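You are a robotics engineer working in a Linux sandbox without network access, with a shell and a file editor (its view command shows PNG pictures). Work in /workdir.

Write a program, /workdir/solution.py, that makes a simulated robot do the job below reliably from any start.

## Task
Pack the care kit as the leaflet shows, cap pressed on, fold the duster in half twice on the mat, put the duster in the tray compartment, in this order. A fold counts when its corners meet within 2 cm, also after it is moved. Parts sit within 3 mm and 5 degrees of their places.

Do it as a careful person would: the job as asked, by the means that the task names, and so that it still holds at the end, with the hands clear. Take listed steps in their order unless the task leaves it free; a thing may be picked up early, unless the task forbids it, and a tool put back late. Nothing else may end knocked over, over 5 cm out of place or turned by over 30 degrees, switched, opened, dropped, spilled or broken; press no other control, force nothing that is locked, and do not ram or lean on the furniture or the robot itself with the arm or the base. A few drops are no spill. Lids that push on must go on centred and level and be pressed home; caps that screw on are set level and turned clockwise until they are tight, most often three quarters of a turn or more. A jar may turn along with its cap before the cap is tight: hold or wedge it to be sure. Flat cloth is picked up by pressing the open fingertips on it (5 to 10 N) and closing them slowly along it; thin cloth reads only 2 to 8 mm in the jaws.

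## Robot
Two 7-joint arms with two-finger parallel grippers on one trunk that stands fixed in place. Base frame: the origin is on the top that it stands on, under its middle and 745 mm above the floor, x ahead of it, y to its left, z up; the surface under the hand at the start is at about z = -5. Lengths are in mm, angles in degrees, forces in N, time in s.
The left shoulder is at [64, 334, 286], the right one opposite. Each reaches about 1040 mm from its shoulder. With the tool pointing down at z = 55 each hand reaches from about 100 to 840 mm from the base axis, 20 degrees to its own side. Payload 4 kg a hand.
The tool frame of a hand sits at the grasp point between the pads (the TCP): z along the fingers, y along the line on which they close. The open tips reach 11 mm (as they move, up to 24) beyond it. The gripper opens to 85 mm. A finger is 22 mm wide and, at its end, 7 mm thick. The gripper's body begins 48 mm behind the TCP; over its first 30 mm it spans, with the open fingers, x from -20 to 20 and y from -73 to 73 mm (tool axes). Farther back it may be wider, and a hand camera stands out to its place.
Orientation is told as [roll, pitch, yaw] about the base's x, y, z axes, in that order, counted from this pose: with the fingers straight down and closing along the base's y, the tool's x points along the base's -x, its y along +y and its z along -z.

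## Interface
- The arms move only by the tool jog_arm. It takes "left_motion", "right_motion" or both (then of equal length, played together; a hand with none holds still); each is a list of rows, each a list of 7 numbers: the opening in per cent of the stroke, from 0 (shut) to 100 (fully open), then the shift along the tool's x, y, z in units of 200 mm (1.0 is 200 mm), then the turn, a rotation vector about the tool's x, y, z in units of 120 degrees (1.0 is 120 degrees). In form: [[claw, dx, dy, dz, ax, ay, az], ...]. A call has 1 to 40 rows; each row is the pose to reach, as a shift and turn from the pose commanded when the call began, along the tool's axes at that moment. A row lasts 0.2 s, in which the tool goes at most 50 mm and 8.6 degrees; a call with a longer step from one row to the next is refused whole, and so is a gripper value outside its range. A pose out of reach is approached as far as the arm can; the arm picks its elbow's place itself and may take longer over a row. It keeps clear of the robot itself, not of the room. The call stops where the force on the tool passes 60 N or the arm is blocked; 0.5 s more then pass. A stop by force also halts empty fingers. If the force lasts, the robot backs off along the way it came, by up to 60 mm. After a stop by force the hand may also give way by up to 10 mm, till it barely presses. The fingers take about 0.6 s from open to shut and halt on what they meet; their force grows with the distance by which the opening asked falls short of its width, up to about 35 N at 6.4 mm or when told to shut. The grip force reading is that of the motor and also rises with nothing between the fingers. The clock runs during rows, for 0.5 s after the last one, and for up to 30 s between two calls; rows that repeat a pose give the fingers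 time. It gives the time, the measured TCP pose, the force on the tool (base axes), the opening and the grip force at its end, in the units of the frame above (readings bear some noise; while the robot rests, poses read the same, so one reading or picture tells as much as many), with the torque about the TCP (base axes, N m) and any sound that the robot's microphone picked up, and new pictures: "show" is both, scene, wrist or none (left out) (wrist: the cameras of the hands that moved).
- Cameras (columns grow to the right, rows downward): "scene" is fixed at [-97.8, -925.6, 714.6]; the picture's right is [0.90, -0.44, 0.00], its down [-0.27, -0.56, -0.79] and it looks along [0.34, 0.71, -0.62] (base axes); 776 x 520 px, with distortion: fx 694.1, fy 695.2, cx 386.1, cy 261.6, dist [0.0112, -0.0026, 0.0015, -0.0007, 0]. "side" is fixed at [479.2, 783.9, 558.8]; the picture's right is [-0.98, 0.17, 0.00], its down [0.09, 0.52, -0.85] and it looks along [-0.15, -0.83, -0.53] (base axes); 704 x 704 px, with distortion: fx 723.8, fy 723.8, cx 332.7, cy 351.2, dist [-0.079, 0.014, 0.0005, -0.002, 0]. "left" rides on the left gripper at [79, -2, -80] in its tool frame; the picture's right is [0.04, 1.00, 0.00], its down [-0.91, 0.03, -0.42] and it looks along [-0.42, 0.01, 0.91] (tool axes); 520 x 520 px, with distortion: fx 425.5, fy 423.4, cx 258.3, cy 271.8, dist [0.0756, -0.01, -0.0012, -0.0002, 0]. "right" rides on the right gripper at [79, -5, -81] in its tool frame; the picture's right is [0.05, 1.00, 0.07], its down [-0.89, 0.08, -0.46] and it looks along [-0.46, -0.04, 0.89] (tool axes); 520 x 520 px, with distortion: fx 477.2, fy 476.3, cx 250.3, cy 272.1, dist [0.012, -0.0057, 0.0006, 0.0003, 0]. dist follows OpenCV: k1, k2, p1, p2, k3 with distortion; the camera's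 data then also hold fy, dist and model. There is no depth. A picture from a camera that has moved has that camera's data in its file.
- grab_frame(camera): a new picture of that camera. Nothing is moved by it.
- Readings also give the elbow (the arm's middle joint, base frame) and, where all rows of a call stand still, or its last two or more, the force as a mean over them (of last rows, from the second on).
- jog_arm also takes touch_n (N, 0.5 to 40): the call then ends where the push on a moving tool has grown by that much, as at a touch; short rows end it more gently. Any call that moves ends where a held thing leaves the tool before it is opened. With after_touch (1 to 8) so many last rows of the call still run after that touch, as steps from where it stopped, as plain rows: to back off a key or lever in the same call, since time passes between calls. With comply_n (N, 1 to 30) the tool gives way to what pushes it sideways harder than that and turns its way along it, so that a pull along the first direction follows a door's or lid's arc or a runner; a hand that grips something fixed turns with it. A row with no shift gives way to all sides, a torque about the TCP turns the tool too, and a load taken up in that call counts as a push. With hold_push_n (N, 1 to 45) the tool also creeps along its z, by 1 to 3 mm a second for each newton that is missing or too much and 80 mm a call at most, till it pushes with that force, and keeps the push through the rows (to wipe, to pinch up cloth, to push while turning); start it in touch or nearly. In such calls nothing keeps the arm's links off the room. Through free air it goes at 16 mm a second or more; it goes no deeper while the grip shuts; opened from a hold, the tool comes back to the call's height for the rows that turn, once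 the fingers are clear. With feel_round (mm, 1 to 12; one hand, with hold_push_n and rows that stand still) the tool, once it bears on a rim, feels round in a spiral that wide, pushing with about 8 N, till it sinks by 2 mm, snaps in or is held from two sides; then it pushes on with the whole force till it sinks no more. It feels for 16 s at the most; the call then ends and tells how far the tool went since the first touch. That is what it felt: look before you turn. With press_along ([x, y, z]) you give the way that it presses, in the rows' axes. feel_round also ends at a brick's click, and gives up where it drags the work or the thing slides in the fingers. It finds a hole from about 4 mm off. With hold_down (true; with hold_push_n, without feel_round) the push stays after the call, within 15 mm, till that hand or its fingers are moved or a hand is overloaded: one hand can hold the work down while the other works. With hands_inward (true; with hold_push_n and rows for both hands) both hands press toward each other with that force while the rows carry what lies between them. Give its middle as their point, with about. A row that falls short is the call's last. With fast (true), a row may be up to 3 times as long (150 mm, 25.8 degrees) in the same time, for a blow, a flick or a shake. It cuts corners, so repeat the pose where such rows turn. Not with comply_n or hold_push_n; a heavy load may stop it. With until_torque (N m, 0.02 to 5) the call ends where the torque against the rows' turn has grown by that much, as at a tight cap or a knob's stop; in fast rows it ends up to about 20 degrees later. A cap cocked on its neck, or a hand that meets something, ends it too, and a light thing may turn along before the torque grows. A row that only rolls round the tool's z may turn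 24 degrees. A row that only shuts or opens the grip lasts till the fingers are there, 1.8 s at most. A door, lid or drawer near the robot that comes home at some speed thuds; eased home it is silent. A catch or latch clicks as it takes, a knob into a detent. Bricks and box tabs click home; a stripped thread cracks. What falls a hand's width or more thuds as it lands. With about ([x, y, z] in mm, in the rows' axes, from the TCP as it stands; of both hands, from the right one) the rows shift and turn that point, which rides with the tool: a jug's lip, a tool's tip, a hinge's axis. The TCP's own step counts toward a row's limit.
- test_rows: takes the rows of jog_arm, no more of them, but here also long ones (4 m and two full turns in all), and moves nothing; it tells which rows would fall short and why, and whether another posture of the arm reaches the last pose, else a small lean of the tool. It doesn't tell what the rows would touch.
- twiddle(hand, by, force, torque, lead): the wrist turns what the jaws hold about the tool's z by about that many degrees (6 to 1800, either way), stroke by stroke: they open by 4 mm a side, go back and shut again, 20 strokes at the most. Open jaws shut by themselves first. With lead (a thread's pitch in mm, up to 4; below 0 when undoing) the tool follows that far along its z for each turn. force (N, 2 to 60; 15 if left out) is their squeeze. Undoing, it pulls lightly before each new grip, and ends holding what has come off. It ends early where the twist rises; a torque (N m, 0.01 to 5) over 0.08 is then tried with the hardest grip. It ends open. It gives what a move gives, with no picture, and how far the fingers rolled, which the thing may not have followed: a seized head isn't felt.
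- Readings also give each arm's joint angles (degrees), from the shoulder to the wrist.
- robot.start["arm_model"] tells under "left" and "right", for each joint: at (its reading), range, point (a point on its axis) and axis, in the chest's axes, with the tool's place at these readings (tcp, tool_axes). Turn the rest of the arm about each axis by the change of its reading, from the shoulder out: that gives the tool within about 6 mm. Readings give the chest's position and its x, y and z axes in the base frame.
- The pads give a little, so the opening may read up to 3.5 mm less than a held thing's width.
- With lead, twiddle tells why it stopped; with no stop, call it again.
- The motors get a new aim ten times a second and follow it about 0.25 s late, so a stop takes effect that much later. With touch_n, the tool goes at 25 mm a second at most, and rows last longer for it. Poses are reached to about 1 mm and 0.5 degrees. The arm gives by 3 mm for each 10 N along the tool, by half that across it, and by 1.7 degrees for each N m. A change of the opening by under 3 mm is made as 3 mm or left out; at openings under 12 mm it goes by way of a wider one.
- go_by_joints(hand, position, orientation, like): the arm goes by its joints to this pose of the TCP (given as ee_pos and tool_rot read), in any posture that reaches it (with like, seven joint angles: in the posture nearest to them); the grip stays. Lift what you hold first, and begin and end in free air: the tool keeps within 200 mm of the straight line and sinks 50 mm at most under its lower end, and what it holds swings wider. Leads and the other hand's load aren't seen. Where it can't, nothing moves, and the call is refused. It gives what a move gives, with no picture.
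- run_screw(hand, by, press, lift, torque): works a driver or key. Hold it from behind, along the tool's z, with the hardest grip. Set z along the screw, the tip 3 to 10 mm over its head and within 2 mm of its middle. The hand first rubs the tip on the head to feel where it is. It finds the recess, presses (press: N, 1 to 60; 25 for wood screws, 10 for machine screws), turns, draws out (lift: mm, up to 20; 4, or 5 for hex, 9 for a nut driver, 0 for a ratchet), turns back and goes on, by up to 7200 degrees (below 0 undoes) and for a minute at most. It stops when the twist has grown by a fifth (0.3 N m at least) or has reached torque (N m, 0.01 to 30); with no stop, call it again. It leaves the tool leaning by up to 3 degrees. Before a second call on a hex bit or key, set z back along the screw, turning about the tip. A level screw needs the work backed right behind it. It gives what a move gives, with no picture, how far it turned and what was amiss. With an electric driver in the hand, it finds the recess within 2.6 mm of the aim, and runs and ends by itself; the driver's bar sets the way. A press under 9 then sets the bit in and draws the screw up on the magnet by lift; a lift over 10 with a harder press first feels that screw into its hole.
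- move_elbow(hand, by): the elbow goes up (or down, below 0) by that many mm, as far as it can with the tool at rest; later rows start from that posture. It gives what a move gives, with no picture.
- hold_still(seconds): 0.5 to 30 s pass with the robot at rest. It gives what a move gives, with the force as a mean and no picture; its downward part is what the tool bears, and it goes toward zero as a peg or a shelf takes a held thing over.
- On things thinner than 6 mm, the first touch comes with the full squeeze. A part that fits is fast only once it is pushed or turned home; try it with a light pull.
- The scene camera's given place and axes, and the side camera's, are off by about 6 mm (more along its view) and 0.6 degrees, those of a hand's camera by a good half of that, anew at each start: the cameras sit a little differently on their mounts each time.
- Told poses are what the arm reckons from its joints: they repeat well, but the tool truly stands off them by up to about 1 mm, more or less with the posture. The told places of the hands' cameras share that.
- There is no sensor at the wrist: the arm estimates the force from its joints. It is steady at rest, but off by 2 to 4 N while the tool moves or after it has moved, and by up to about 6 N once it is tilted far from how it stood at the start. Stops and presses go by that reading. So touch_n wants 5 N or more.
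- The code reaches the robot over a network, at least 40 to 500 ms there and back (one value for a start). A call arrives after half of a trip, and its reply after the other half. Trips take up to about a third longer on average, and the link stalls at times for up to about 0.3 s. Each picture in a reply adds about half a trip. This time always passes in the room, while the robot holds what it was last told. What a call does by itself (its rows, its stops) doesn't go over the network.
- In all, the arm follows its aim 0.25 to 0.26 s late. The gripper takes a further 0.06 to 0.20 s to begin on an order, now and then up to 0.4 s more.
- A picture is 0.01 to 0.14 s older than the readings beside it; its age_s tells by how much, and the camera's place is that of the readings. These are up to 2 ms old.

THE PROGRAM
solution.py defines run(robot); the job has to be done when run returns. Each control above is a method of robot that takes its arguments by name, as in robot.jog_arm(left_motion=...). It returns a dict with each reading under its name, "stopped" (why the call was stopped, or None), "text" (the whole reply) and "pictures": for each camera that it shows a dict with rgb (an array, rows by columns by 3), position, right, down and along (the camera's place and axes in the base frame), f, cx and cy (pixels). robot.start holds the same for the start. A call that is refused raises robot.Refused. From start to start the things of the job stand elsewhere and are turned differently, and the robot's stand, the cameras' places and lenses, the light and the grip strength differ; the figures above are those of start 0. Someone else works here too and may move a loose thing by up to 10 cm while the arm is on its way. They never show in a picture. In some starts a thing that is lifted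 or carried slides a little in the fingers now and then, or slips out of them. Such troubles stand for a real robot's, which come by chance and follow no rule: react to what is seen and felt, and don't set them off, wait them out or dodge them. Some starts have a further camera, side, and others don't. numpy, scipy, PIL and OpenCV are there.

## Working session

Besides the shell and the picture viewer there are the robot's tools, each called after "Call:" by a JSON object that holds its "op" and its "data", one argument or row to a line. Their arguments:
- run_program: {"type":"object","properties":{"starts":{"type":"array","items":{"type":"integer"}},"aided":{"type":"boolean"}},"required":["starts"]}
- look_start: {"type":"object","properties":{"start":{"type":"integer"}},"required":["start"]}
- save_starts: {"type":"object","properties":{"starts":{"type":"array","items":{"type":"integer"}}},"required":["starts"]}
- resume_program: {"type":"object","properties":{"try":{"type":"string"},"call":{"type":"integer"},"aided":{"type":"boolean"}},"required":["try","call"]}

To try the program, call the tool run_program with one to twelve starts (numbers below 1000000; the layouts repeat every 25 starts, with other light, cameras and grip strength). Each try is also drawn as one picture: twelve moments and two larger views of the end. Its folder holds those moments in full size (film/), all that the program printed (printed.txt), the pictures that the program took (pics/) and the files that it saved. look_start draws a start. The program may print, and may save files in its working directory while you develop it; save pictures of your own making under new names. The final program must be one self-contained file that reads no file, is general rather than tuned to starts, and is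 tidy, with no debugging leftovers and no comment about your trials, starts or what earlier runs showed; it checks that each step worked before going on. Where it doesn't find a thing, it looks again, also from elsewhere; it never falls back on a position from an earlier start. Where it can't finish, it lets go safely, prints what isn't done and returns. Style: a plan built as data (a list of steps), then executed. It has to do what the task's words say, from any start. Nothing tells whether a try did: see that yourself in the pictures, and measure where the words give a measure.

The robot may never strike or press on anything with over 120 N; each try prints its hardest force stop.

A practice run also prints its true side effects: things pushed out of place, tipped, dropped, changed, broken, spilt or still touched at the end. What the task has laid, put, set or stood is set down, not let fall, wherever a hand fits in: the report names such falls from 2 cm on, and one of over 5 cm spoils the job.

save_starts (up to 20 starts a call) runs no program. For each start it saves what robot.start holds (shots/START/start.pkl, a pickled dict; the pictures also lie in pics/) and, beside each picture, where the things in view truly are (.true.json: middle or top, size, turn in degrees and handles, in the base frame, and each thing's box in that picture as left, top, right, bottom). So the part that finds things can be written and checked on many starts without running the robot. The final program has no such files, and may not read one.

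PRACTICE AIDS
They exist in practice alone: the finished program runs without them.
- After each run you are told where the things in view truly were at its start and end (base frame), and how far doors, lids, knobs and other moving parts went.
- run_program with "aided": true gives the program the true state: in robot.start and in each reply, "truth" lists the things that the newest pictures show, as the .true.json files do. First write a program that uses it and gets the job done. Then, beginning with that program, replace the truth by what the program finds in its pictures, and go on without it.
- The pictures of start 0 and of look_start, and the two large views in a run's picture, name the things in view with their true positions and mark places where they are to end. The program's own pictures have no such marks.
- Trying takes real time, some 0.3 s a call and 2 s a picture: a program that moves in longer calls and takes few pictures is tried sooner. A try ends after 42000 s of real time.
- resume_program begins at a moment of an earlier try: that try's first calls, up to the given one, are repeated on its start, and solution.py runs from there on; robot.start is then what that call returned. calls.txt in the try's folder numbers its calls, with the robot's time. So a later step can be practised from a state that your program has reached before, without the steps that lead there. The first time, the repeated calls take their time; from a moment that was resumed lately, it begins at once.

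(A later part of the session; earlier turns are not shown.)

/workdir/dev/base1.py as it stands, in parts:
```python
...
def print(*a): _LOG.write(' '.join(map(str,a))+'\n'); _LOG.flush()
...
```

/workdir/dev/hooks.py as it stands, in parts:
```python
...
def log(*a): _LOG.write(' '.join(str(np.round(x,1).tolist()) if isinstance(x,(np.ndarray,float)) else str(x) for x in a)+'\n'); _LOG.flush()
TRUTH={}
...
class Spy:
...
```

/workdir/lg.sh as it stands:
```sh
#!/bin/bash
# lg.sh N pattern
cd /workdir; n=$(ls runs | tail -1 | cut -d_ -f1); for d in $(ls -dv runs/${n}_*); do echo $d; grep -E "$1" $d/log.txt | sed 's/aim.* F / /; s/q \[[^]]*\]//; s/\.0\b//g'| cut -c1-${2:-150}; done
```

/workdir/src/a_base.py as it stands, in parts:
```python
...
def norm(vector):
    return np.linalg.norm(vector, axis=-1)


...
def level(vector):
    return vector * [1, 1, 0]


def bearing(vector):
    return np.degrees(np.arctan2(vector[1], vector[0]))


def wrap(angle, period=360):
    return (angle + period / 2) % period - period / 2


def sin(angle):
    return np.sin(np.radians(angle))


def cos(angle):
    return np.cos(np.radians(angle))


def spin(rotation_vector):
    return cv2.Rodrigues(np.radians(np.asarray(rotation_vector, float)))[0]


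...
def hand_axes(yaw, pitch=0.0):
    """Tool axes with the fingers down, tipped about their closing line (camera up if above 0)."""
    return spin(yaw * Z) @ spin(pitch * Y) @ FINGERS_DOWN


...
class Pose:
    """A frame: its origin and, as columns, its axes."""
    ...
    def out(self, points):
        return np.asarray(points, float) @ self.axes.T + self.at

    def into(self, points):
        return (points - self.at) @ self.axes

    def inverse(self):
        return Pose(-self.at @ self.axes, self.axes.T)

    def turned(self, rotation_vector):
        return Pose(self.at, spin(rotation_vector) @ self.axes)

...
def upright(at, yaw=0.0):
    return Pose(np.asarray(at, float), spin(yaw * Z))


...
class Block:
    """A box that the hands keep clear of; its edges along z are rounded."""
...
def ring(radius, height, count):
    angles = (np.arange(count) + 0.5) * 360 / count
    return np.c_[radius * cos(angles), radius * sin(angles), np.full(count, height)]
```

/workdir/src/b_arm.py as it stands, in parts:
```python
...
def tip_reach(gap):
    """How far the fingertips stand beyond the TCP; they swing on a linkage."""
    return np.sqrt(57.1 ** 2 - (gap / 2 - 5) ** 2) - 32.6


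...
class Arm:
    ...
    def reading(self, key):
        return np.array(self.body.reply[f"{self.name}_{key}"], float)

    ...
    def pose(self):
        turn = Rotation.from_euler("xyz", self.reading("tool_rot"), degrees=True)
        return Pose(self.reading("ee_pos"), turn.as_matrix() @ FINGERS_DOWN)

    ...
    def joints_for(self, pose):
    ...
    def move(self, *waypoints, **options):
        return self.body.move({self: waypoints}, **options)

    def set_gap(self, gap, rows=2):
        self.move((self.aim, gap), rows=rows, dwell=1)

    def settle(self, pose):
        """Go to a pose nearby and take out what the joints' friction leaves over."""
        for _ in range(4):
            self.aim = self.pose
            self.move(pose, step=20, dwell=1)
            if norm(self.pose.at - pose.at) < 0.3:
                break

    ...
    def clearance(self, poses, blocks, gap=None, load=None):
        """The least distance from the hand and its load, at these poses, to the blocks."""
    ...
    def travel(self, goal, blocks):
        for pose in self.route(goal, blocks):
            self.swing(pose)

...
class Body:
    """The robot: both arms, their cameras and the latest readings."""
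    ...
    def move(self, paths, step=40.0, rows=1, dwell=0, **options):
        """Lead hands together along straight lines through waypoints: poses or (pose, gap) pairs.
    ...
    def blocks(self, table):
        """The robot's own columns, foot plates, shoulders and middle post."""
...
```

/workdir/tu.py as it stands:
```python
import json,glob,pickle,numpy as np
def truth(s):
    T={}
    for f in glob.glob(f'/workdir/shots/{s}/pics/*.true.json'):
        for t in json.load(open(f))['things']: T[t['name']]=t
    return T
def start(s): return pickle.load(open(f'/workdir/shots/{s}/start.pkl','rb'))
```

View /workdir/v/m.png

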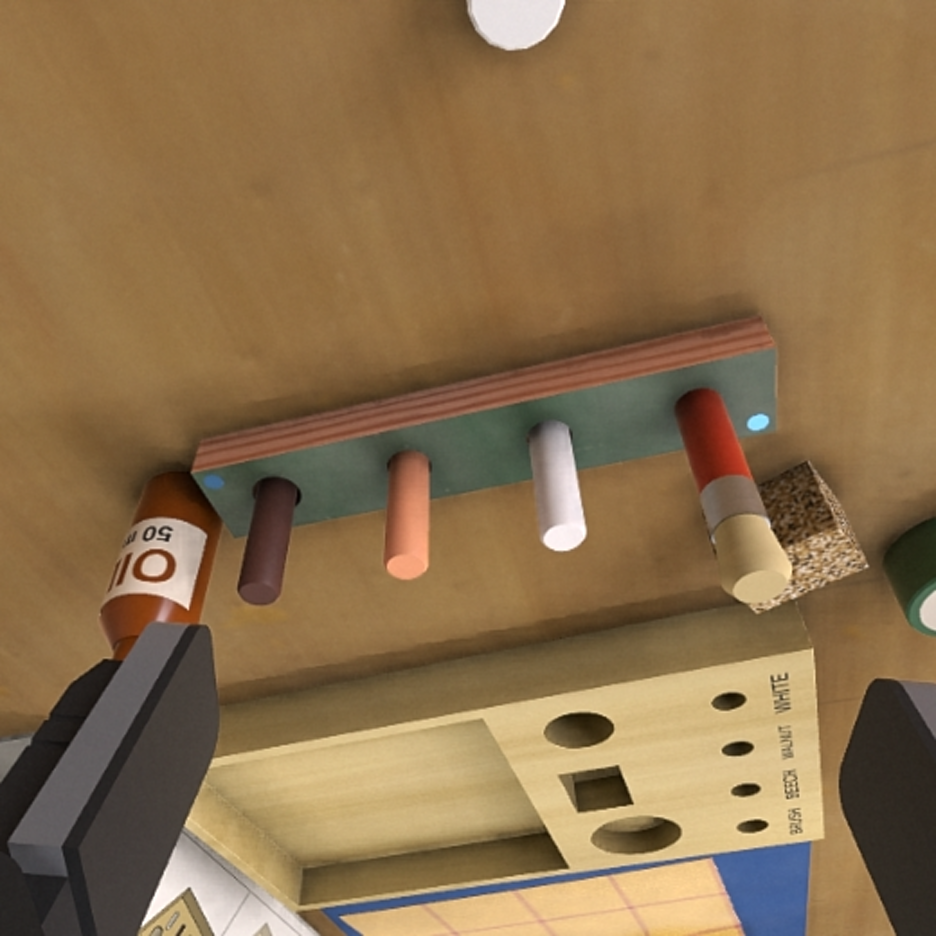

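```bash
cd /workdir && df -h . | tail -1 && cat > dev/pack1.py <<'E'

@dataclass(frozen=True)
class Part:
    name: str
    half: tuple
    height: float
    seat: tuple
    depth: float
    overlap: float
    round: bool = True
    def block(self, pose):
        a,b=self.half
        return Block(pose,(-a,-b,0),(a,b,self.height),a if self.round else 0)
    def width(self, yaw):
        return 2*(self.half[1] if self.round or abs(wrap(yaw,180))<45 else self.half[0])
PARTS=[Part('small wax tin',(25,25),28,(-66,61),16,14),Part('cork block',(22.5,15),34,(-56,-2.4),18,17,False),
       Part('oil bottle',(16,16),84,(-60,-65.5),24,52),Part('bottle cap',(11.5,11.5),17,(-60,-65.5),14,13),
       Part('white wax stick',(7,7),60,(-130,-69),24,28),Part('walnut wax stick',(7,7),60,(-130,-23),24,28),
       Part('beech wax stick',(7,7),60,(-130,23),24,28),Part('wax brush',(9.5,9.5),90,(-130,69),24,55)]
def hold(part,yaw,pitch):
    axes=hand_axes(yaw,pitch)
    h=part.height-part.overlap+10*cos(pitch)+11*abs(sin(pitch))
    return Pose(h*Z-axes[:,2]*(tip_reach(part.width(yaw))-10),axes)
def site_cost(arm,pose,gap,blocks,rise):
    poses=[pose+Z*h for h in np.linspace(0,rise,3)]
    slack=min(arm.slack(p) for p in poses)
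    if slack<1: return np.inf
    room=arm.clearance(poses,blocks,gap)
    if room<1: return np.inf
    q=arm.joints_for(pose)
    return max(0,8-slack)*2+max(0,14-room)**2*.3+abs(q[6])*.05+abs(q[4])*.15+max(0,15-abs(q[5]))
def plan_grip(arm,part,src,dst,b1,b2):
    best=(np.inf,)
    for pitch in sorted(range(-45,50,5),key=abs):
        if abs(pitch)*.6>=best[0]: break
        for yaws in ([range(0,360,10)] if part.round else [(0,180),(90,270)]):
            c1,y1=min((site_cost(arm,src@hold(part,y,pitch),part.width(y)+14,b1,part.overlap+30),y) for y in yaws)
            if c1==np.inf: continue
            c2,y2=min((site_cost(arm,dst@hold(part,y,pitch),part.width(y)+8,b2,part.overlap+30),y) for y in yaws)
            c=c1+c2+abs(pitch)*.6
            if c<best[0]: best=(c,pitch,y1,y2,c1,c2)
    return best
def tpose(t,T): return upright([*T[t]['centre'][:2],T[t]['foot_top_z'][0]],T[t]['yaw'])
def room_of(body,T):
    tray=tpose('wooden tray',T).turned(90*Z); table=tray.at[2]; tray=tray+30*Z
    lf=tpose('leaflet',T).turned(90*Z)
    B={'table':Block(upright([0,0,table]),(-2e3,-2e3,-500),(2e3,2e3,0)),'tray':Block(tray,(-168,-100,-30),(168,100,0)),
       'wall':Block(lf,(105,-2e3,-500),(900,2e3,2e3))}
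    for i in range(4): B['lf%d'%i]=Block(lf,(-97+33*i,-210,0),(100,210,66*(i+1)))
    for i,b in enumerate(body.blocks(table)): B['b%d'%i]=b
    for p in PARTS:
        if p.name in T: B[p.name]=p.block(tpose(p.name,T))
    return tray,table,B
def rack_of(T,table):
    S=[tpose(p.name,T) for p in PARTS[4:] if p.name in T]
    return Block(upright(level(np.mean([s.at for s in S],0))+table*Z,S[0].yaw+90),(-100,-19,0),(100,19,20))
def without(B,name,low):
    return [Block(b.pose+-12*Z,b.low,b.high,b.rounding) if k==low else b for k,b in B.items() if k not in name]
E
cat > /tmp/g.py <<'E'
import sys,time; sys.path.insert(0,'/workdir')
from tu import *
exec(open('src/a_base.py').read()+open('src/b_arm.py').read()+open('dev/pack1.py').read())
for s in range(25):
    T=truth(s)
    if 'wooden tray' not in T or 'leaflet' not in T: continue
    class R: start=start(s)
    b=Body(R); tray,table,B=room_of(b,T); B['rack']=rack_of(T,table); o=[]; t0=time.time()
    for i,p in enumerate(PARTS):
        if p.name not in T: continue
        dst=tray@upright([*p.seat,-p.depth if i!=3 else 46])
        r=plan_grip(b.right,p,tpose(p.name,T),dst,without(B,[p.name],'table' if i<4 else 'rack'),without(B,[p.name]+['oil bottle']*(i==3),'tray'))
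        o.append('%s'%('NONE' if len(r)==1 else '%d(%d,%d)'%(r[1],r[4],r[5]))); B[p.name]=p.block(dst)
    print(s,' '.join(o),'%.1fs'%(time.time()-t0))
E
python3 /tmp/g.py
```

```text
/dev/vda        252G  2.9G   79G   4% /
0 -30(0,1) -15(15,6) 0(0,0) 0(0,0) -10(0,0) -5(0,2) -5(0,0) -5(0,0) 3.5s
1 0(4,1) -40(5,5) 0(1,0) -35(13,0) -10(0,0) -5(0,0) 0(0,0) -20(0,0) 4.0s
2 0(2,1) 0(0,3) -30(3,0) -10(2,0) -5(0,1) -15(4,0) 0(0,0) -5(2,1) 4.3s
3 -15(1,1) 0(3,3) -10(4,0) -30(0,0) -10(0,0) -5(0,0) -10(0,0) 0(0,0) 4.5s
4 0(0,1) -35(0,21) -5(0,0) 0(6,1) -15(0,1) -10(0,3) -5(0,2) 0(0,1) 4.1s
5 0(2,1) -30(8,5) 0(0,0) -30(6,0) -5(0,0) -10(0,0) 0(0,0) 0(1,0) 4.4s
6 -10(0,1) -15(5,9) -5(0,0) 0(0,0) -15(1,0) -20(7,1) -20(0,0) -20(0,2) 6.5s
7 -10(0,1) -40(3,5) -10(2,0) 0(2,0) -15(0,0) -10(0,0) -10(2,0) -5(0,0) 4.1s
8 0(0,1) -35(0,5) 0(1,0) 0(0,0) -5(0,2) -10(5,0) 0(0,0) -5(0,0) 2.5s
9 0(2,1) 0(0,3) -30(0,0) -25(1,0) -5(0,0) -10(0,0) 0(0,0) 0(0,0) 2.9s
10 -20(3,2) -10(0,3) -35(1,0) -5(4,0) -10(0,0) -5(0,0) -10(1,0) -20(1,1) 4.0s
11 -30(0,2) 0(7,4) 0(0,2) 0(0,0) -15(0,0) -10(0,2) -5(0,2) 0(0,2) 2.9s
12 0(0,1) 0(3,3) 0(0,0) 5(0,0) 0(1,0) 0(0,0) 0(0,0) 0(0,0) 1.6s
13 0(0,1) 0(4,3) -5(0,0) 0(0,0) -15(0,0) -15(0,0) 0(0,1) -25(0,0) 3.2s
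15 -15(5,1) 0(2,3) -5(0,0) -40(1,0) -15(0,2) -10(0,4) -15(0,0) 0(0,2) 3.9s
16 -10(0,1) 0(4,20) -5(0,0) -25(0,0) -15(1,3) -20(0,0) -20(0,0) -20(0,1) 6.0s
17 0(2,1) -30(4,5) 0(0,0) -5(3,0) -10(0,0) -5(0,0) -10(1,0) 0(0,0) 3.9s
18 0(3,1) -30(5,24) -10(0,0) -5(0,0) -15(0,3) -20(0,0) 0(0,0) -30(0,0) 3.6s
19 0(2,1) 0(2,3) -20(0,0) -45(11,0) -5(0,0) -5(0,0) 0(0,0) -10(1,0) 3.3s
20 -5(0,1) 0(2,23) 0(0,0) 0(0,0) -10(1,0) -5(0,0) 0(0,0) 0(0,0) 2.3s
21 0(0,1) 0(0,3) 0(0,0) 0(0,0) 0(1,0) 0(1,0) 0(0,0) 0(0,0) 1.2s
22 -10(1,1) -25(1,21) -5(0,0) 0(0,0) -15(0,0) -10(0,5) -10(0,0) -5(0,0) 4.0s
23 -5(3,1) 0(1,3) -25(0,0) -35(2,0) -15(0,0) -25(39,0) -10(0,0) -20(0,1) 4.0s
24 0(0,1) 0(2,3) 0(0,1) -35(0,0) -10(0,2) -15(14,0) -5(0,0) -15(0,0) 3.9s
```

```bash
cd /workdir && cat > dev/run1.py <<'E'

DATA=[]
def snap(arm,tag):
    Spy.tag=tag; p=dict(arm.look()); p['rgb']=cv2.imencode('.png',p['rgb'])[1]
    DATA.append(dict(tag=tag,pic=p,truth=Spy.last.get('truth'),reply={k:v for k,v in Spy.last.items() if k not in('pictures','truth','text')},hand=arm.name))
def mount(body,arm):
    c=body.robot.start['pictures'][arm.name]
    return arm.pose.inverse()@Pose(np.array(c['position']),Rotation.from_matrix(np.array([c['right'],c['down'],c['along']]).T).as_matrix())
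def view(arm,target,dist,yaw,pitch):
    ax=hand_axes(yaw,pitch); return Pose(target-ax@arm.mount.out([0,-.06*dist,dist]),ax)
def look(arm,target,opts,B,tag):
    for d,y,p in opts:
        v=view(arm,np.array(target,float),d,y,p)
        if arm.slack(v)>3 and arm.clearance([v],B)>25:
            try: arm.travel(v,B)
            except Trouble as e: log('LOOKFAIL',e); continue
            if tag: arm.move(v); snap(arm,tag)
            return True
    log('NOVIEW',tag)
def other(arm):
    return [Block(arm.pose,(-45,-75,-330),(45,75,25),30),Block(arm.pose,(0,-46,-165),(97,46,-83))]
def run(robot):
    try: main(Spy(robot))
    except Trouble as e: log('TROUBLE',e)
    finally: pickle.dump(DATA,open('data.pkl','wb'))
def main(robot):
    b=Body(robot); L,R=b.left,b.right
    for a in (L,R): a.mount=mount(b,a)
    B0=b.blocks(-5)+[Block(upright([0,0,0]),(-2e3,-2e3,-500),(2e3,2e3,110))]
    look(L,[330,100,0],[(540,y,25) for y in (-20,0,20)],B0,'mat')
    L.travel(Pose(np.array([260,230,330.]),hand_axes(10,0)),B0)
    for az in (-80,-35,10,50):
        look(R,level(R.shoulder)+spin(az*Z)@[420,0,0],[(560,az+180,25)],B0,'survey')
    for az in (60,-10,-80):
        look(R,level(R.shoulder)+spin(az*Z)@[130,0,0],[(520,az+180,-5)],B0,'inner')
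    T=TRUTH; tray,table,B=room_of(b,T); B['rack']=rack_of(T,table)
    c=tray.out([-85,0,0]); az=bearing(c-R.shoulder)
    for d,dy,p in ((360,0,10),(260,-80,5),(260,0,-15),(260,80,5)):
        look(R,c,[(d+e,az+180+dy*k,p-q) for e in (0,50,100) for k in(1,.7) for q in (0,10,20)],list(B.values()),'tray')
    for i,p in enumerate(PARTS):
      for attempt in range(3):
        for q in PARTS: B[q.name]=q.block(tpose(q.name,T))
        src=tpose(p.name,T)
        if T[p.name]['tilt']>10: log('REP fallen',T[p.name]); break
        dst=tray@upright([*p.seat,-p.depth]) if i!=3 else tpose('oil bottle',T)+Z*(84-p.depth)
        b1=without(B,[p.name],'table' if i<4 else 'rack'); b2=without(B,[p.name]+['oil bottle']*(i==3),'tray')
        r=plan_grip(R,p,src,dst,b1,b2); log('REP plan',p.name,np.array(r))
        _,pitch,y1,y2=r[:4]; G=src@hold(p,y1,pitch); P=dst@hold(p,y2,pitch); w=p.width(y1)
        al=list(B.values()); az=bearing(dst.at-L.shoulder)
        if i in(0,2,4,7) and attempt==0: look(L,dst.at+Z*(p.depth+15),[(d,az+y,-30) for d in(330,380) for y in (22,30,15)],al+other(R),None)
        R.set_gap(w+14)
        R.travel(G+Z*(p.overlap+30),al+other(L)); R.settle(G+Z*(p.overlap+30)); snap(R,'pre:'+p.name)
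        if norm(tpose(p.name,T).at-src.at)>2: log('REP moved',tpose(p.name,T).at-src.at); continue
        R.move(G,step=5,touch_n=10); R.settle(G)
        R.move((G,w),rows=3); R.move((G,max(0,w-7)),rows=2,dwell=3); log('REP gap',R.gap,R.reading('finger_force'),w)
        R.move(G+Z*(p.overlap+30),step=15); snap(R,'held:'+p.name)
        R.load=hold(p,y1,pitch).into(np.vstack([ring(norm(p.half) if not p.round else p.half[0],z,12) for z in (0,p.height/2)]))
        R.travel(P+Z*(p.depth+30),without(B,[p.name],None)+other(L))
        R.settle(P+Z*(p.depth+4)); snap(R,'hover:'+p.name); snap(L,'wit:'+p.name); log('REP hover',tpose(p.name,T).at-dst.at-p.depth*Z,T[p.name]['tilt'],R.gap)
        floor=max(-3,p.depth-(p.height-p.overlap)+1.5) if i!=3 else -3
        R.move(P+Z*floor,step=1.2,touch_n=7); z=R.pose.at[2]-P.at[2]-p.depth; log('REP touch',z)
        down=(R.aim.axes.T@-Z).tolist()
        if z>-2.5:
            R.move(R.aim,dwell=5,hold_push_n=10,feel_round=4,press_along=down); log('REP felt',R.pose.at-P.at-p.depth*Z)
        if i==3:
            R.move(R.aim,dwell=12,hold_push_n=25,press_along=down); log('REP pressed',R.pose.at-P.at-p.depth*Z)
        R.load=np.empty((0,3)); R.set_gap(w+8,3); R.move(R.aim+Z*(p.overlap+30),step=15)
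        snap(R,'done:'+p.name); snap(L,'wdone:'+p.name); log('REP end',tray.into(tpose(p.name,T).at),T[p.name]['tilt'])
        if i==3:
            R.set_gap(0); top=tpose(p.name,T).at+17*Z; Q=Pose(top+Z*tip_reach(0),hand_axes(bearing(top-R.shoulder)+180))
            R.travel(Q+Z*25,without(B,[p.name],None)); R.settle(Q+Z*5); R.move(Q+Z*-3,step=1,touch_n=6); log('REP captouch',R.pose.at-Q.at)
            R.move(R.aim,dwell=14,hold_push_n=45); log('REP cappress',R.pose.at-Q.at); R.move(Q+Z*40,step=15); snap(L,'wcap');log('REP end',tray.into(tpose(p.name,T).at),T[p.name]['tilt'])
        B[p.name]=p.block(tpose(p.name,T))
        break
E
cat src/a_base.py src/b_arm.py dev/hooks.py dev/pack1.py dev/run1.py > solution.py
```

```text
(no output)
```

Call:
{"op": "run_program", "data": {
  "starts": [1,6,12,19],
  "aided": true
}}

```text
start 1: the program ran to its end; ended at 523 s after 273 calls; force stops 0; side effects: none; picture: runs/029_start1/film.png
truly, at the start (base frame, mm): small wax tin middle [361.0, -411.0, 13.0], turned 154.0 degrees; cork block middle [204.0, -286.0, 16.0], turned -180.0 degrees; oil bottle middle [379.0, -287.0, 41.0], turned -136.0 degrees; wax brush middle [241.0, -361.0, 48.0], turned -92.0 degrees; beech wax stick middle [391.0, -367.0, 33.0], turned -92.0 degrees; walnut wax stick middle [341.0, -365.0, 33.0], turned -92.0 degrees; white wax stick middle [291.0, -363.0, 33.0], turned -92.0 degrees; bottle cap middle [134.0, -371.0, 8.0], turned -102.0 degrees; duster middle [373.0, 199.0, 3.0], its own corners [[229.0, 327.0, 3.0], [240.0, 57.0, 3.0], [518.0, 69.0, 3.0], [506.0, 340.0, 3.0]], 99% lying open; mat top [386.0, 184.0, 2.0], turned -92.0 degrees; tray compartment top [447.0, -146.0, 5.0], turned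 -93.0 degrees; leaflet middle [667.0, -22.0, 132.0], turned -92.0 degrees; wooden tray middle [377.0, -143.0, 14.0], turned -93.0 degrees
truly, at the end (base frame, mm): small wax tin middle [311.0, -80.0, 29.0], turned -63.0 degrees; cork block middle [323.0, -140.0, 46.0], turned 177.0 degrees; oil bottle middle [310.0, -206.0, 47.0], turned -153.0 degrees; wax brush middle [241.0, -361.0, 50.0], turned -90.0 degrees; beech wax stick middle [245.0, -113.0, 35.0], turned -32.0 degrees; walnut wax stick middle [341.0, -365.0, 33.0], turned -91.0 degrees; white wax stick middle [240.0, -205.0, 35.0], turned -53.0 degrees; bottle cap middle [310.0, -206.0, 86.0], turned -47.0 degrees; duster middle [373.0, 199.0, 3.0], its own corners [[229.0, 327.0, 3.0], [240.0, 57.0, 3.0], [518.0, 69.0, 3.0], [506.0, 340.0, 3.0]], 99% lying open; mat top [386.0, 184.0, 2.0], turned -92.0 degrees; tray compartment top [444.0, -148.0, 5.0], turned -94.0 degrees; wooden tray middle [374.0, -144.0, 14.0], turned -94.0 degrees; leaflet middle [667.0, -22.0, 132.0], turned -92.0 degrees

start 6: the program ran to its end; ended at 136 s after 86 calls; force stops 0; side effects: none; picture: runs/029_start6/film.png
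truly, at the start (base frame, mm): small wax tin middle [123.0, -623.0, 7.0], turned -41.0 degrees; cork block middle [447.0, -633.0, 10.0], turned -60.0 degrees; oil bottle middle [256.0, -679.0, 35.0], turned -60.0 degrees; wax brush middle [383.0, -582.0, 42.0], turned -92.0 degrees; beech wax stick middle [233.0, -578.0, 27.0], turned -92.0 degrees; walnut wax stick middle [333.0, -581.0, 27.0], turned -92.0 degrees; white wax stick middle [283.0, -579.0, 27.0], turned -92.0 degrees; bottle cap middle [562.0, -585.0, 2.0], turned 167.0 degrees; duster middle [356.0, -42.0, -2.0], its own corners [[204.0, 78.0, -3.0], [231.0, -191.0, -3.0], [507.0, -164.0, -3.0], [481.0, 106.0, -3.0]], 99% lying open; mat top [375.0, -32.0, -4.0], turned -92.0 degrees; tray compartment top [432.0, -381.0, -1.0], turned -93.0 degrees; leaflet middle [662.0, -246.0, 126.0], turned -92.0 degrees; wooden tray middle [362.0, -378.0, 8.0], turned -93.0 degrees
truly, at the end (base frame, mm): small wax tin middle [300.0, -313.0, 23.0], turned 47.0 degrees; cork block middle [441.0, -521.0, 10.0], turned -36.0 degrees; oil bottle middle [256.0, -679.0, 35.0], turned -60.0 degrees; wax brush middle [383.0, -582.0, 42.0], turned -92.0 degrees; beech wax stick middle [233.0, -578.0, 27.0], turned -92.0 degrees; walnut wax stick middle [333.0, -581.0, 27.0], turned -92.0 degrees; white wax stick middle [283.0, -579.0, 27.0], turned -92.0 degrees; bottle cap middle [562.0, -585.0, 2.0], turned 167.0 degrees; duster middle [356.0, -42.0, -2.0], its own corners [[204.0, 78.0, -3.0], [231.0, -191.0, -3.0], [507.0, -164.0, -3.0], [481.0, 106.0, -3.0]], 99% lying open; mat top [375.0, -32.0, -4.0], turned -92.0 degrees; tray compartment top [432.0, -381.0, -1.0], turned -93.0 degrees; wooden tray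 middle [362.0, -377.0, 8.0], turned -93.0 degrees; leaflet middle [662.0, -246.0, 126.0], turned -92.0 degrees

start 12: the program ran to its end; ended at 423 s after 270 calls; force stops 0; side effects: none; picture: runs/029_start12/film.png
truly, at the start (base frame, mm): small wax tin middle [677.0, -493.0, 12.0], turned -166.0 degrees; cork block middle [428.0, -532.0, 15.0], turned -44.0 degrees; oil bottle middle [730.0, -245.0, 40.0], turned -137.0 degrees; wax brush middle [602.0, -433.0, 47.0], turned -43.0 degrees; beech wax stick middle [670.0, -360.0, 32.0], turned -43.0 degrees; walnut wax stick middle [636.0, -396.0, 32.0], turned -43.0 degrees; white wax stick middle [568.0, -470.0, 32.0], turned -43.0 degrees; bottle cap middle [778.0, -207.0, 7.0], turned -150.0 degrees; duster middle [266.0, -37.0, 2.0], its own corners [[75.0, -70.0, 2.0], [293.0, -229.0, 2.0], [458.0, -6.0, 2.0], [239.0, 155.0, 2.0]], 99% lying open; mat top [248.0, -6.0, 1.0], turned -43.0 degrees; tray compartment top [532.0, -177.0, 4.0], turned -41.0 degrees; leaflet middle [598.0, 72.0, 131.0], turned -43.0 degrees; wooden tray middle [485.0, -230.0, 13.0], turned -41.0 degrees
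truly, at the end (base frame, mm): small wax tin middle [375.0, -223.0, 28.0], turned -136.0 degrees; cork block middle [421.0, -266.0, 39.0], turned -139.0 degrees; oil bottle middle [463.0, -315.0, 46.0], turned -150.0 degrees; wax brush middle [602.0, -433.0, 48.0], turned -47.0 degrees; beech wax stick middle [388.0, -307.0, 35.0], turned -89.0 degrees; walnut wax stick middle [382.0, -328.0, 34.0], turned -59.0 degrees; white wax stick middle [412.0, -363.0, 34.0], turned -60.0 degrees; bottle cap middle [463.0, -315.0, 85.0], turned -167.0 degrees; duster middle [266.0, -37.0, 2.0], its own corners [[75.0, -70.0, 2.0], [293.0, -229.0, 2.0], [458.0, -6.0, 2.0], [239.0, 155.0, 2.0]], 99% lying open; mat top [248.0, -6.0, 1.0], turned -43.0 degrees; tray compartment top [517.0, -179.0, 4.0], turned -49.0 degrees; wooden tray middle [464.0, -225.0, 13.0], turned -49.0 degrees; leaflet middle [598.0, 72.0, 131.0], turned -43.0 degrees

start 19: the program ran to its end; ended at 458 s after 282 calls; force stops 0; side effects: none; picture: runs/029_start19/film.png
truly, at the start (base frame, mm): small wax tin middle [415.0, -424.0, 5.0], turned 115.0 degrees; cork block middle [595.0, -327.0, 8.0], turned -140.0 degrees; oil bottle middle [173.0, -186.0, 33.0], turned -149.0 degrees; wax brush middle [275.0, -368.0, 40.0], turned -87.0 degrees; beech wax stick middle [425.0, -359.0, 25.0], turned -87.0 degrees; walnut wax stick middle [325.0, -365.0, 25.0], turned -87.0 degrees; white wax stick middle [375.0, -362.0, 25.0], turned -87.0 degrees; bottle cap middle [131.0, -292.0, 0.0], turned 50.0 degrees; duster middle [356.0, 205.0, -4.0], its own corners [[196.0, 313.0, -5.0], [244.0, 47.0, -5.0], [517.0, 96.0, -5.0], [469.0, 363.0, -5.0]], 99% lying open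; mat top [366.0, 188.0, -6.0], turned -87.0 degrees; tray compartment top [460.0, -106.0, -3.0], turned -86.0 degrees; leaflet middle [669.0, -18.0, 124.0], turned -87.0 degrees; wooden tray middle [390.0, -112.0, 6.0], turned -86.0 degrees
truly, at the end (base frame, mm): small wax tin middle [330.0, -55.0, 21.0], turned -136.0 degrees; cork block middle [341.0, -117.0, 33.0], turned 5.0 degrees; oil bottle middle [428.0, -171.0, 23.0], turned -25.0 degrees; wax brush middle [275.0, -368.0, 42.0], turned -85.0 degrees; beech wax stick middle [259.0, -98.0, 51.0], turned -15.0 degrees; walnut wax stick middle [263.0, -144.0, 51.0], turned -25.0 degrees; white wax stick middle [265.0, -189.0, 51.0], turned -46.0 degrees; bottle cap middle [464.0, -164.0, 11.0], turned 108.0 degrees; duster middle [356.0, 205.0, -4.0], its own corners [[196.0, 313.0, -5.0], [244.0, 47.0, -5.0], [517.0, 96.0, -5.0], [469.0, 363.0, -5.0]], 99% lying open; mat top [366.0, 188.0, -6.0], turned -87.0 degrees; tray compartment top [470.0, -104.0, -3.0], turned -85.0 degrees; wooden tray middle [401.0, -110.0, 6.0], turned -85.0 degrees; leaflet middle [669.0, -18.0, 124.0], turned -87.0 degrees
```

```bash
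cd /workdir; ./lg.sh 'REP|TROUB|REFUS|NOVIEW|LOOKF' 200 | sed 's/REP //' | tr '\n' ';' | sed 's/;plan/\n/g; s/runs/\nruns/g'
```

```text
runs/029_start1;NOVIEW mat
 small wax tin [6.4, 0, 290, 230, 4.6, 1.7];gap 49.9 27.1 50;hover [-0.3, -0.4, 3] 0 49.9;touch -12.7;end [-66.2, 59.6, -14] 0
 cork block [34.9, -40, 90, 270, 5.7, 5.1];gap 44.9 27.5 45;hover [1, 0.5, 2] 2 44.9;touch 2.2;felt [0.2, -0.1, 1.2];end [-55, -0.9, 0] 0
 oil bottle [1.9, 0, 0, 210, 1.8, 0];NOVIEW None;gap 30.8 24.6 32;hover [0.3, -0.7, 4] 1 30.8;touch 0.1;felt [-6.1, -1.7, -23.9];end [-65.6, -67.5, -24] 0
 bottle cap [34.1, -35, 250, 0, 13, 0];gap 22.8 27 23;hover [1, -1, 4] 1 22.8;touch -10.6;pressed [0.7, 0.1, -14.5];end [-64.5, -68.5, 48] 0;captouch [0.4, -1, -0.2];cappress [2, 0.4, -0.8];end [-64.6, -67.5, 48] 0
 white wax stick [6.8, -10, 260, 210, 0.3, 0.5];NOVIEW None;gap 13.7 27.9 14;hover [1.4, 0.1, 3] 0 13.7;touch 0.7;felt [-4.1, 0.8, -23.6];end [-133.6, -69.1, -24] 0
 walnut wax stick [3.6, -5, 260, 230, 0.3, 0.3];gap 13.7 28.1 14;hover [95, -205.8, -26] 0 7.2;touch -27.2;end [-24.3, -223.6, -26] 0
 beech wax stick [0.3, 0, 270, 230, 0.2, 0.1];gap 13.9 28.1 14;hover [0.6, 0.2, 5] 0 13.7;touch -0.8;felt [-4.2, 0.5, -25];end [-133.4, 23.1, -24] 0
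 wax brush [14.6, -20, 260, 220, 0.2, 2.5];NOVIEW None;gap 15.6 17.1 19;hover [-9.8, -293.7, -24] 0 12.4;touch -26.7;end [-124.4, -224.8, -24] 0;
runs/029_start6
 small wax tin [8.1, -10, 140, 190, 0.2, 1.9];gap 49.6 15.9 50;hover [-0.3, 1.6, 3] 0 49.6;touch -0.7;felt [0.2, -0.1, -13.6];end [-65.3, 61.7, -14] 0
 cork block [23.5, -5, 180, 180, 1.3, 19.2];gap 29.9 15.8 30;TROUBLE the right arm was stopped: stopped (right hand): the held thing left the tool; the commanded pose is now the measured one;
runs/029_start12;NOVIEW mat
 small wax tin [1.9, 0, 330, 150, 0.1, 1.8];gap 49.7 21.5 50;hover [0.3, -0.2, 3] 0 49.7;touch -11.8;end [-65.2, 61.3, -14] 0
 cork block [6.9, 0, 270, 90, 3.7, 3.2];gap 44.9 22.3 45;hover [-0.1, -0.2, 3] 1 44.9;touch 0.5;felt [-1, 0.5, -0.5];end [-50.4, -1.4, -16] 39
 oil bottle [0.3, 0, 320, 130, 0.2, 0.1];gap 30.8 21 32;hover [-1.1, 0.3, 3] 0 30.8;touch 1;felt [0.1, 0.1, -22.9];end [-60.6, -65.9, -24] 0
 bottle cap [3.2, 5, 340, 330, 0, 0.2];gap 22.8 26.6 23;hover [1, 0, 4] 0 22.8;touch -0.1;felt [0.5, 0.2, -10.3];pressed [2.7, 0.6, -14.6];end [-61.3, -65.2, 48] 0;captouch [-0.2, 0.5, -0.1];cappress [2.3, 0.8, -0.7];end [-60.6, -65.9, 48] 0
 white wax stick [1.8, 0, 230, 130, 1.4, 0.4];gap 14 21.8 14;hover [0.2, 0.4, 4] 0 13.7;touch 0;felt [-4.8, 4.4, -24.1];end [-129.8, -62.5, -24] 0
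 walnut wax stick [1.4, 0, 230, 120, 1, 0.4];gap 14 22.7 14;hover [-1.1, 0.2, 4] 1 14;touch -0.3;felt [-0.4, 4.7, -24.1];end [-127.4, -18, -24] 0
 beech wax stick [0.2, 0, 220, 130, 0, 0.2];gap 14 22 14;hover [6.6, 0, 11] 55 13.7;touch 4.1;felt [5.2, 6.7, -2.2];end [-121.8, 22.7, -3] 90
 wax brush [0.6, 0, 210, 140, 0.1, 0.5];gap 16 18 19;hover [254.4, -150.2, -25] 0 13.3;touch -26.9;end [-76.4, -221.5, -25] 0;
runs/029_start19;NOVIEW mat
 small wax tin [4.3, 0, 0, 220, 2.5, 1.8];gap 50 24.4 50;hover [0.1, -0.2, 5] 0 50;touch -1.4;felt [-0.3, 0.1, -13.1];end [-66.9, 60.8, -14] 0
 cork block [6, 0, 270, 270, 2.5, 3.5];gap 44.8 28.4 45;hover [-0.3, 0.3, 5] 0 44.8;touch -0.2;felt [-0.5, 0.2, -0.7];end [-49.2, -1.6, -16] 44
 oil bottle [12.5, -20, 20, 210, 0.1, 0.4];NOVIEW None;gap 31.2 23.8 32;hover [-0.7, -0.5, 4] 0 31.2;touch 0.1;felt [0.5, -0.8, 0.2];end [-59.7, -66, 0] 0
 bottle cap [39.1, -45, 130, 10, 11.8, 0.3];gap 22.8 25 23;hover [0, 1, 4] 0 22.8;touch -10.4;pressed [1.9, 0.4, -14.6];end [-59.7, -66, 72] 0;captouch [0.4, -0.2, 0.5];cappress [4.4, 1.3, -0.4];end [65.2, -56.7, -27] 110
 white wax stick [3.2, -5, 260, 210, 0.1, 0.1];NOVIEW None;gap 13.6 25.5 14;hover [-0.1, 0.9, 5] 0 13.6;touch -0.2;felt [-0.6, 0.5, -0.2];end [-130.1, -68.1, 0] 0
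 walnut wax stick [3.8, -5, 260, 230, 0, 0.7];gap 13.6 25.6 14;hover [1.1, 1, 4] 0 13.6;touch 0.3;felt [0.9, -0.7, 0.3];end [-128.9, -23.1, 0] 0
 beech wax stick [0.9, 0, 260, 240, 0.1, 0.7];gap 13.6 26.6 14;hover [-0.7, -0.9, 5] 0 13.6;touch -0.6;felt [0.5, -0.7, -0.6];end [-129.7, 23.1, 0] 0
 wax brush [7.3, -10, 260, 230, 1.2, 0.1];gap 15.6 19.6 19;hover [19.5, -315.8, -24] 0 12;touch -27.3;end [-132.6, -247.4, -24] 0;
```

```bash
cd /workdir && f() { sed 's/ q \[[^]]*\]//; s/\.0\b//g; s/the commanded pose is now the measured one//' | cut -c1-${1:-260}; }; grep -A22 'plan wax brush' runs/029_start12/log.txt | grep -B3 -A4 'REP gap' | f; echo; grep -A32 'plan walnut' runs/029_start1/log.txt | grep -B2 -A4 'REP gap' | f; echo; grep -A32 'plan beech' runs/029_start12/log.txt | grep -B1 -A10 'REP gap' | f; echo; tail -6 runs/029_start6/log.txt | f; echo; grep -h -B2 feel_round runs/029_start{19,12}/log.txt | grep -v '^--' | grep -v REP | sed "s/'stopped in row.*//" | f 330 | head -24;  grep -hiE 'click|sound|thud' runs/029_*/log.txt | f 300 | head
```

```text
#252 t397.3 jog r  [601.4, -433.7, 62] [-0.2, -0.1, 167] F [-0.7, -0.2, 0.7] gap 32.8 0 
#253 t398.7 jog r  [601.3, -433.8, 61.8] [-0.2, -0.1, 167] F [-0.7, -0.1, 0.7] gap 18.9 0 
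#254 t400.2 jog r  [601.4, -433.2, 61.8] [-0.1, -0.1, 167] F [0, 0.2, 1.5] gap 16 18 
REP gap 16 18 19
#255 t402.1 jog r  [602.6, -434, 146.7] [-0.2, 0, 167] F [-0.1, 0.2, 1.2] gap 10 0 ['stopped in row 6 (right hand): the held thing left the tool; ']
#256 PIC right held:wax brush
#257 t404.2 go_ r  [602.5, -433.9, 197.2] [-0.2, 0, 167] F [0, 0, -0.8] gap 13.3 0.1 
#258 t407.1 go_ r  [347.1, -282.7, 197.4] [0.2, 0.2, -171.1] F [1.7, -0.4, 0.6] gap 13.3 0.1 

#204 t394.6 jog r  [342.4, -364.8, 60.4] [0, -5.1, 167.8] F [-0.8, -0.1, 1] gap 13.7 0.1 
#205 t396.8 jog r  [342.4, -364.8, 60.4] [0.1, -5, 167.8] F [-0.8, -0.2, 1] gap 13.7 28.1 
REP gap 13.7 28.1 14
#206 t398.4 jog r  [341.9, -365.1, 119.3] [0, -4.8, 167.8] F [0.8, -0.7, -1.5] gap 7.2 0.1 ['stopped in row 4 (right hand): the held thing left the tool; ']
#207 PIC right held:walnut wax stick
#208 t401.3 go_ r  [341.6, -365.4, 196.5] [0, -4.8, 167.8] F [1.4, -0.7, -0.9] gap 7.2 0 
#209 t404.7 go_ r  [246.7, -157.8, 196.3] [0, -5.1, -133.2] F [1.1, 0.3, -0.2] gap 7.2 0 

#224 t351.6 jog r  [669.7, -359.7, 58.9] [0.2, 0.3, 177.2] F [0.9, -0.8, 1.4] gap 14 22 
REP gap 14 22 14
#225 t353 jog r  [670, -359.8, 117.7] [0.2, 0.3, 177.2] F [1.3, 0, 0.2] gap 14 22.8 
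#226 PIC right held:beech wax stick
#227 t356.6 go_ r  [381.5, -313.1, 114.1] [0, 0, 178.7] F [0.9, 0.5, -0.3] gap 13.7 23 
#228 t357.8 jog r  [385.4, -311.1, 90.7] [-0.2, 0.4, 179.3] F [1.4, 2.9, 6] gap 13.7 22.7 
#229 t359 jog r  [381.7, -314.3, 88.8] [0.1, -0.2, 179.1] F [1.8, 2.6, 6.8] gap 13.7 23.1 
#230 t359.9 jog r  [381.8, -313.5, 88.7] [0.3, -0.2, 179.1] F [2.1, 0, 6.2] gap 13.7 22.5 
#231 t361 jog r  [382.6, -313.3, 88.6] [0, 0.3, 178.7] F [1, 0.9, 8.3] gap 13.7 22.6 
#232 PIC right hover:beech wax stick
#233 PIC left wit:beech wax stick
REP hover [6.6, 0, 11] 55 13.7

#83 t132.7 jog r  [448.3, -633.9, 34.8] [-0.1, -5.3, 120.1] F [1.2, -1, 0.8] gap 29.9 15.8 
REP gap 29.9 15.8 30
#84 t134.1 jog r  [448.1, -634.2, 82] [-0.1, -5.3, 120.1] F [1.2, -0.8, -0.6] gap 29.9 15.8 
#85 PIC right held:cork block
#86 t136.2 go_ r  [429.4, -481.3, 89.7] [0.2, -4.8, 152.3] F [1.3, -0.1, -0.2] gap 22.4 0.1 ['stopped (right hand): the held thing left the tool; ']
TROUBLE the right arm was stopped: stopped (right hand): the held thing left the tool; 

#62 t100 jog r {'touch_n': 7} [320, -56.2, 54.5] [0.2, 0, -136.3] F [1, -1, -0.4] gap 50 25.1 ["stopped in row 9 (right hand): the force on the tool changed by as much as was asked; the commanded pose now lies on the row's line, as far along as the tool got"]
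#63 t103.1 jog r {'hold_push_n': 10, 'feel_round': 4} [319.6, -55.7, 42.8] [0.1, -0.2, -136.3] F [2.4, -1.5, 0.7] gap 50 25.2 ['the right tool went since the first touch: [-0.1, 0.6, -11.1]', 
#90 t139.9 jog r {'touch_n': 7} [334.6, -117.9, 59.6] [0, 0, -86.2] F [2.8, 0.4, 1.3] gap 44.8 28.5 ["stopped in row 7 (right hand): the force on the tool changed by as much as was asked; the commanded pose now lies on the row's line, as far along as the tool got"]
#91 t156.8 jog r {'hold_push_n': 10, 'feel_round': 4} [333.8, -118.1, 59.1] [-0.4, 0, -87.1] F [1.3, -3.4, 9.5] gap 44.8 28.4 ['the right tool went since the first touch: [-1, -0.2, -0.1]']
#119 t190.2 jog r {'touch_n': 7} [338.3, -179.6, 78.9] [0.1, -19.9, -146.3] F [2.5, -0.1, 1.1] gap 31.2 23.7 ["stopped in row 6 (right hand): the force on the tool changed by as much as was asked; the commanded pose now lies on the row's line, as far along as the tool got"]
#120 t207.3 jog r {'hold_push_n': 10, 'feel_round': 4} [339, -179.8, 79] [0.2, -19.5, -146.1] F [1.9, 1.1, 7.4] gap 31.2 24 ['the right tool went since the first touch: [0.6, -0.5, 0.1]']
#190 t294.8 jog r {'touch_n': 7} [265.6, -189, 78.1] [0, -5, -145.7] F [1.4, -1.1, -0.1] gap 13.6 25.2 ["stopped in row 7 (right hand): the force on the tool changed by as much as was asked; the commanded pose now lies on the row's line, as far along as the tool got"]
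#191 t311.7 jog r {'hold_push_n': 10, 'feel_round': 4} [265.6, -188.7, 78.1] [-0.1, -5.6, -146.8] F [0.5, -1, 5.3] gap 13.6 25.6 ['the right tool went since the first touch: [-0.1, 0.2, 0]']
#218 t344 jog r {'touch_n': 7} [263.5, -143.6, 78.6] [0.1, -5, -126] F [2.1, -1.4, 0.5] gap 13.6 25.8 ["stopped in row 7 (right hand): the force on the tool changed by as much as was asked; the commanded pose now lies on the row's line, as far along as the tool got"]
#219 t361.2 jog r {'hold_push_n': 10, 'feel_round': 4} [263.6, -143.7, 78.6] [-0.2, -5.2, -125.2] F [-1.2, -0.1, 8.3] gap 13.6 25.4 ['the right tool went since the first touch: [0, 0, 0]']
#246 t393.7 jog r {'touch_n': 7} [258.8, -98.7, 76.9] [0, 0, -116.2] F [1.8, -0.5, 1.2] gap 13.6 27 ["stopped in row 8 (right hand): the force on the tool changed by as much as was asked; the commanded pose now lies on the row's line, as far along as the tool got"]
#247 t410.9 jog r {'hold_push_n': 10, 'feel_round': 4} [259.2, -98.8, 76.9] [-0.2, 0.2, -115.7] F [0.1, -0.4, 8.9] gap 13.6 27.1 ['the right tool went since the first touch: [0.4, -0.1, 0]']
#85 t130.3 jog r {'touch_n': 7} [449.6, -273.9, 67.3] [0.4, -0.3, 139.3] F [1, 0.4, 2.1] gap 44.9 22.1 ["stopped in row 7 (right hand): the force on the tool changed by as much as was asked; the commanded pose now lies on the row's line, as far along as the tool got"]
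#86 t147.5 jog r {'hold_push_n': 10, 'feel_round': 4} [449.1, -273.3, 66.3] [0.4, 0.2, 140.4] F [-0.8, -2.8, 8.9] gap 44.9 22.1 ['the right tool went since the first touch: [-0.6, 0.7, -0.7]']
#112 t182.4 jog r {'touch_n': 7} [495, -317.7, 84.4] [0, -0.1, 178.8] F [1.3, 0, 0.4] gap 30.8 20.1 ["stopped in row 7 (right hand): the force on the tool changed by as much as was asked; the commanded pose now lies on the row's line, as far along as the tool got"]
#113 t200.6 jog r {'hold_push_n': 10, 'feel_round': 4} [495.2, -318.2, 60.5] [0.3, 1, 178.2] F [0.4, 0.4, 2.1] gap 30.8 20.8 ['the right tool went since the first touch: [0.1, -0.5, -24.1]', 
#135 t229.3 jog r {'touch_n': 7} [494.5, -319, 116.9] [0, 5, -176.3] F [0.7, 0.6, -0.4] gap 22.8 26.5 ["stopped in row 8 (right hand): the force on the tool changed by as much as was asked; the commanded pose now lies on the row's line, as far along as the tool got"]
#136 t231.7 jog r {'hold_push_n': 10, 'feel_round': 4} [494.3, -318.9, 106.7] [0, 5.5, -176.3] F [-1, 0.1, 1.4] gap 22.8 21.2 ['the right tool went since the first touch: [-0.5, 0.1, -8.8]', 
#177 t281.8 jog r {'touch_n': 7} [451.8, -373.6, 84.5] [-0.1, 0, 179.2] F [0.5, 0.2, 2] gap 13.7 23.2 ["stopped in row 6 (right hand): the force on the tool changed by as much as was asked; the commanded pose now lies on the row's line, as far along as the tool got"]
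#178 t289.4 jog r {'hold_push_n': 10, 'feel_round': 4} [447, -369, 60.4] [0.4, -0.3, 179.2] F [0, -0.5, 0.7] gap 13.7 22.4 ['the right tool went since the first touch: [-4.9, 4.4, -24]', 
#208 t323.6 jog r {'touch_n': 7} [416.6, -342.9, 84.2] [0.1, 0.3, 168.9] F [0.7, -0.5, 1.6] gap 14 22.4 ["stopped in row 7 (right hand): the force on the tool changed by as much as was asked; the commanded pose now lies on the row's line, as far along as the tool got"]
#209 t332.4 jog r {'hold_push_n': 10, 'feel_round': 4} [416.7, -338.5, 60.4] [0, 0.2, 169] F [0.7, 0.4, 2.3] gap 14 22.5 ['the right tool went since the first touch: [-0.3, 4.5, -24]', 
#234 t362.6 jog r {'touch_n': 7} [382.2, -313, 88.6] [0, 0.4, 178.8] F [0.3, 0.1, 1.8] gap 13.7 22.6 ["stopped in row 4 (right hand): the force on the tool changed by as much as was asked; the commanded pose now lies on the row's line, as far along as the tool got"]
#235 t375.8 jog r {'hold_push_n': 10, 'feel_round': 4} [387.6, -306.3, 82.3] [0.6, -0.1, 178.3] F [0.1, 0.6, 2] gap 13.7 22.7 ['the right tool went since the first touch: [4.9, 6.6, -6.4]', 
```

```bash
cd /workdir && cat > show.py <<'E'
import pickle,sys,re,cv2,numpy as np
# show.py cols width run:regex ...
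cols,w=int(sys.argv[1]),int(sys.argv[2]); o=[]
for a in sys.argv[3:]:
    d,rx=a.split(':',1)
    for i,e in enumerate(pickle.load(open(f'runs/{d}/data.pkl','rb'))):
        if re.search(rx,'%d %s'%(i,e['tag'])):
            im=cv2.resize(cv2.imdecode(e['pic']['rgb'],1)[...,::-1],(w,w),interpolation=cv2.INTER_AREA).copy(); cv2.putText(im,d.split('start')[1]+' %d '%i+e['tag'][:16],(2,12),0,.42,(0,0,255),1); o.append(im)
while len(o)%cols: o.append(o[0]*0)
cv2.imwrite('v/m.png',np.vstack([np.hstack(o[i:i+cols]) for i in range(0,len(o),cols)]))
E
python3 show.py 6 260 '029_start1:survey|inner|tray|(pre|hover|wit):(small|cork|oil|bottle)|held:wax' '029_start12:beech'
```

```text
(no output)
```

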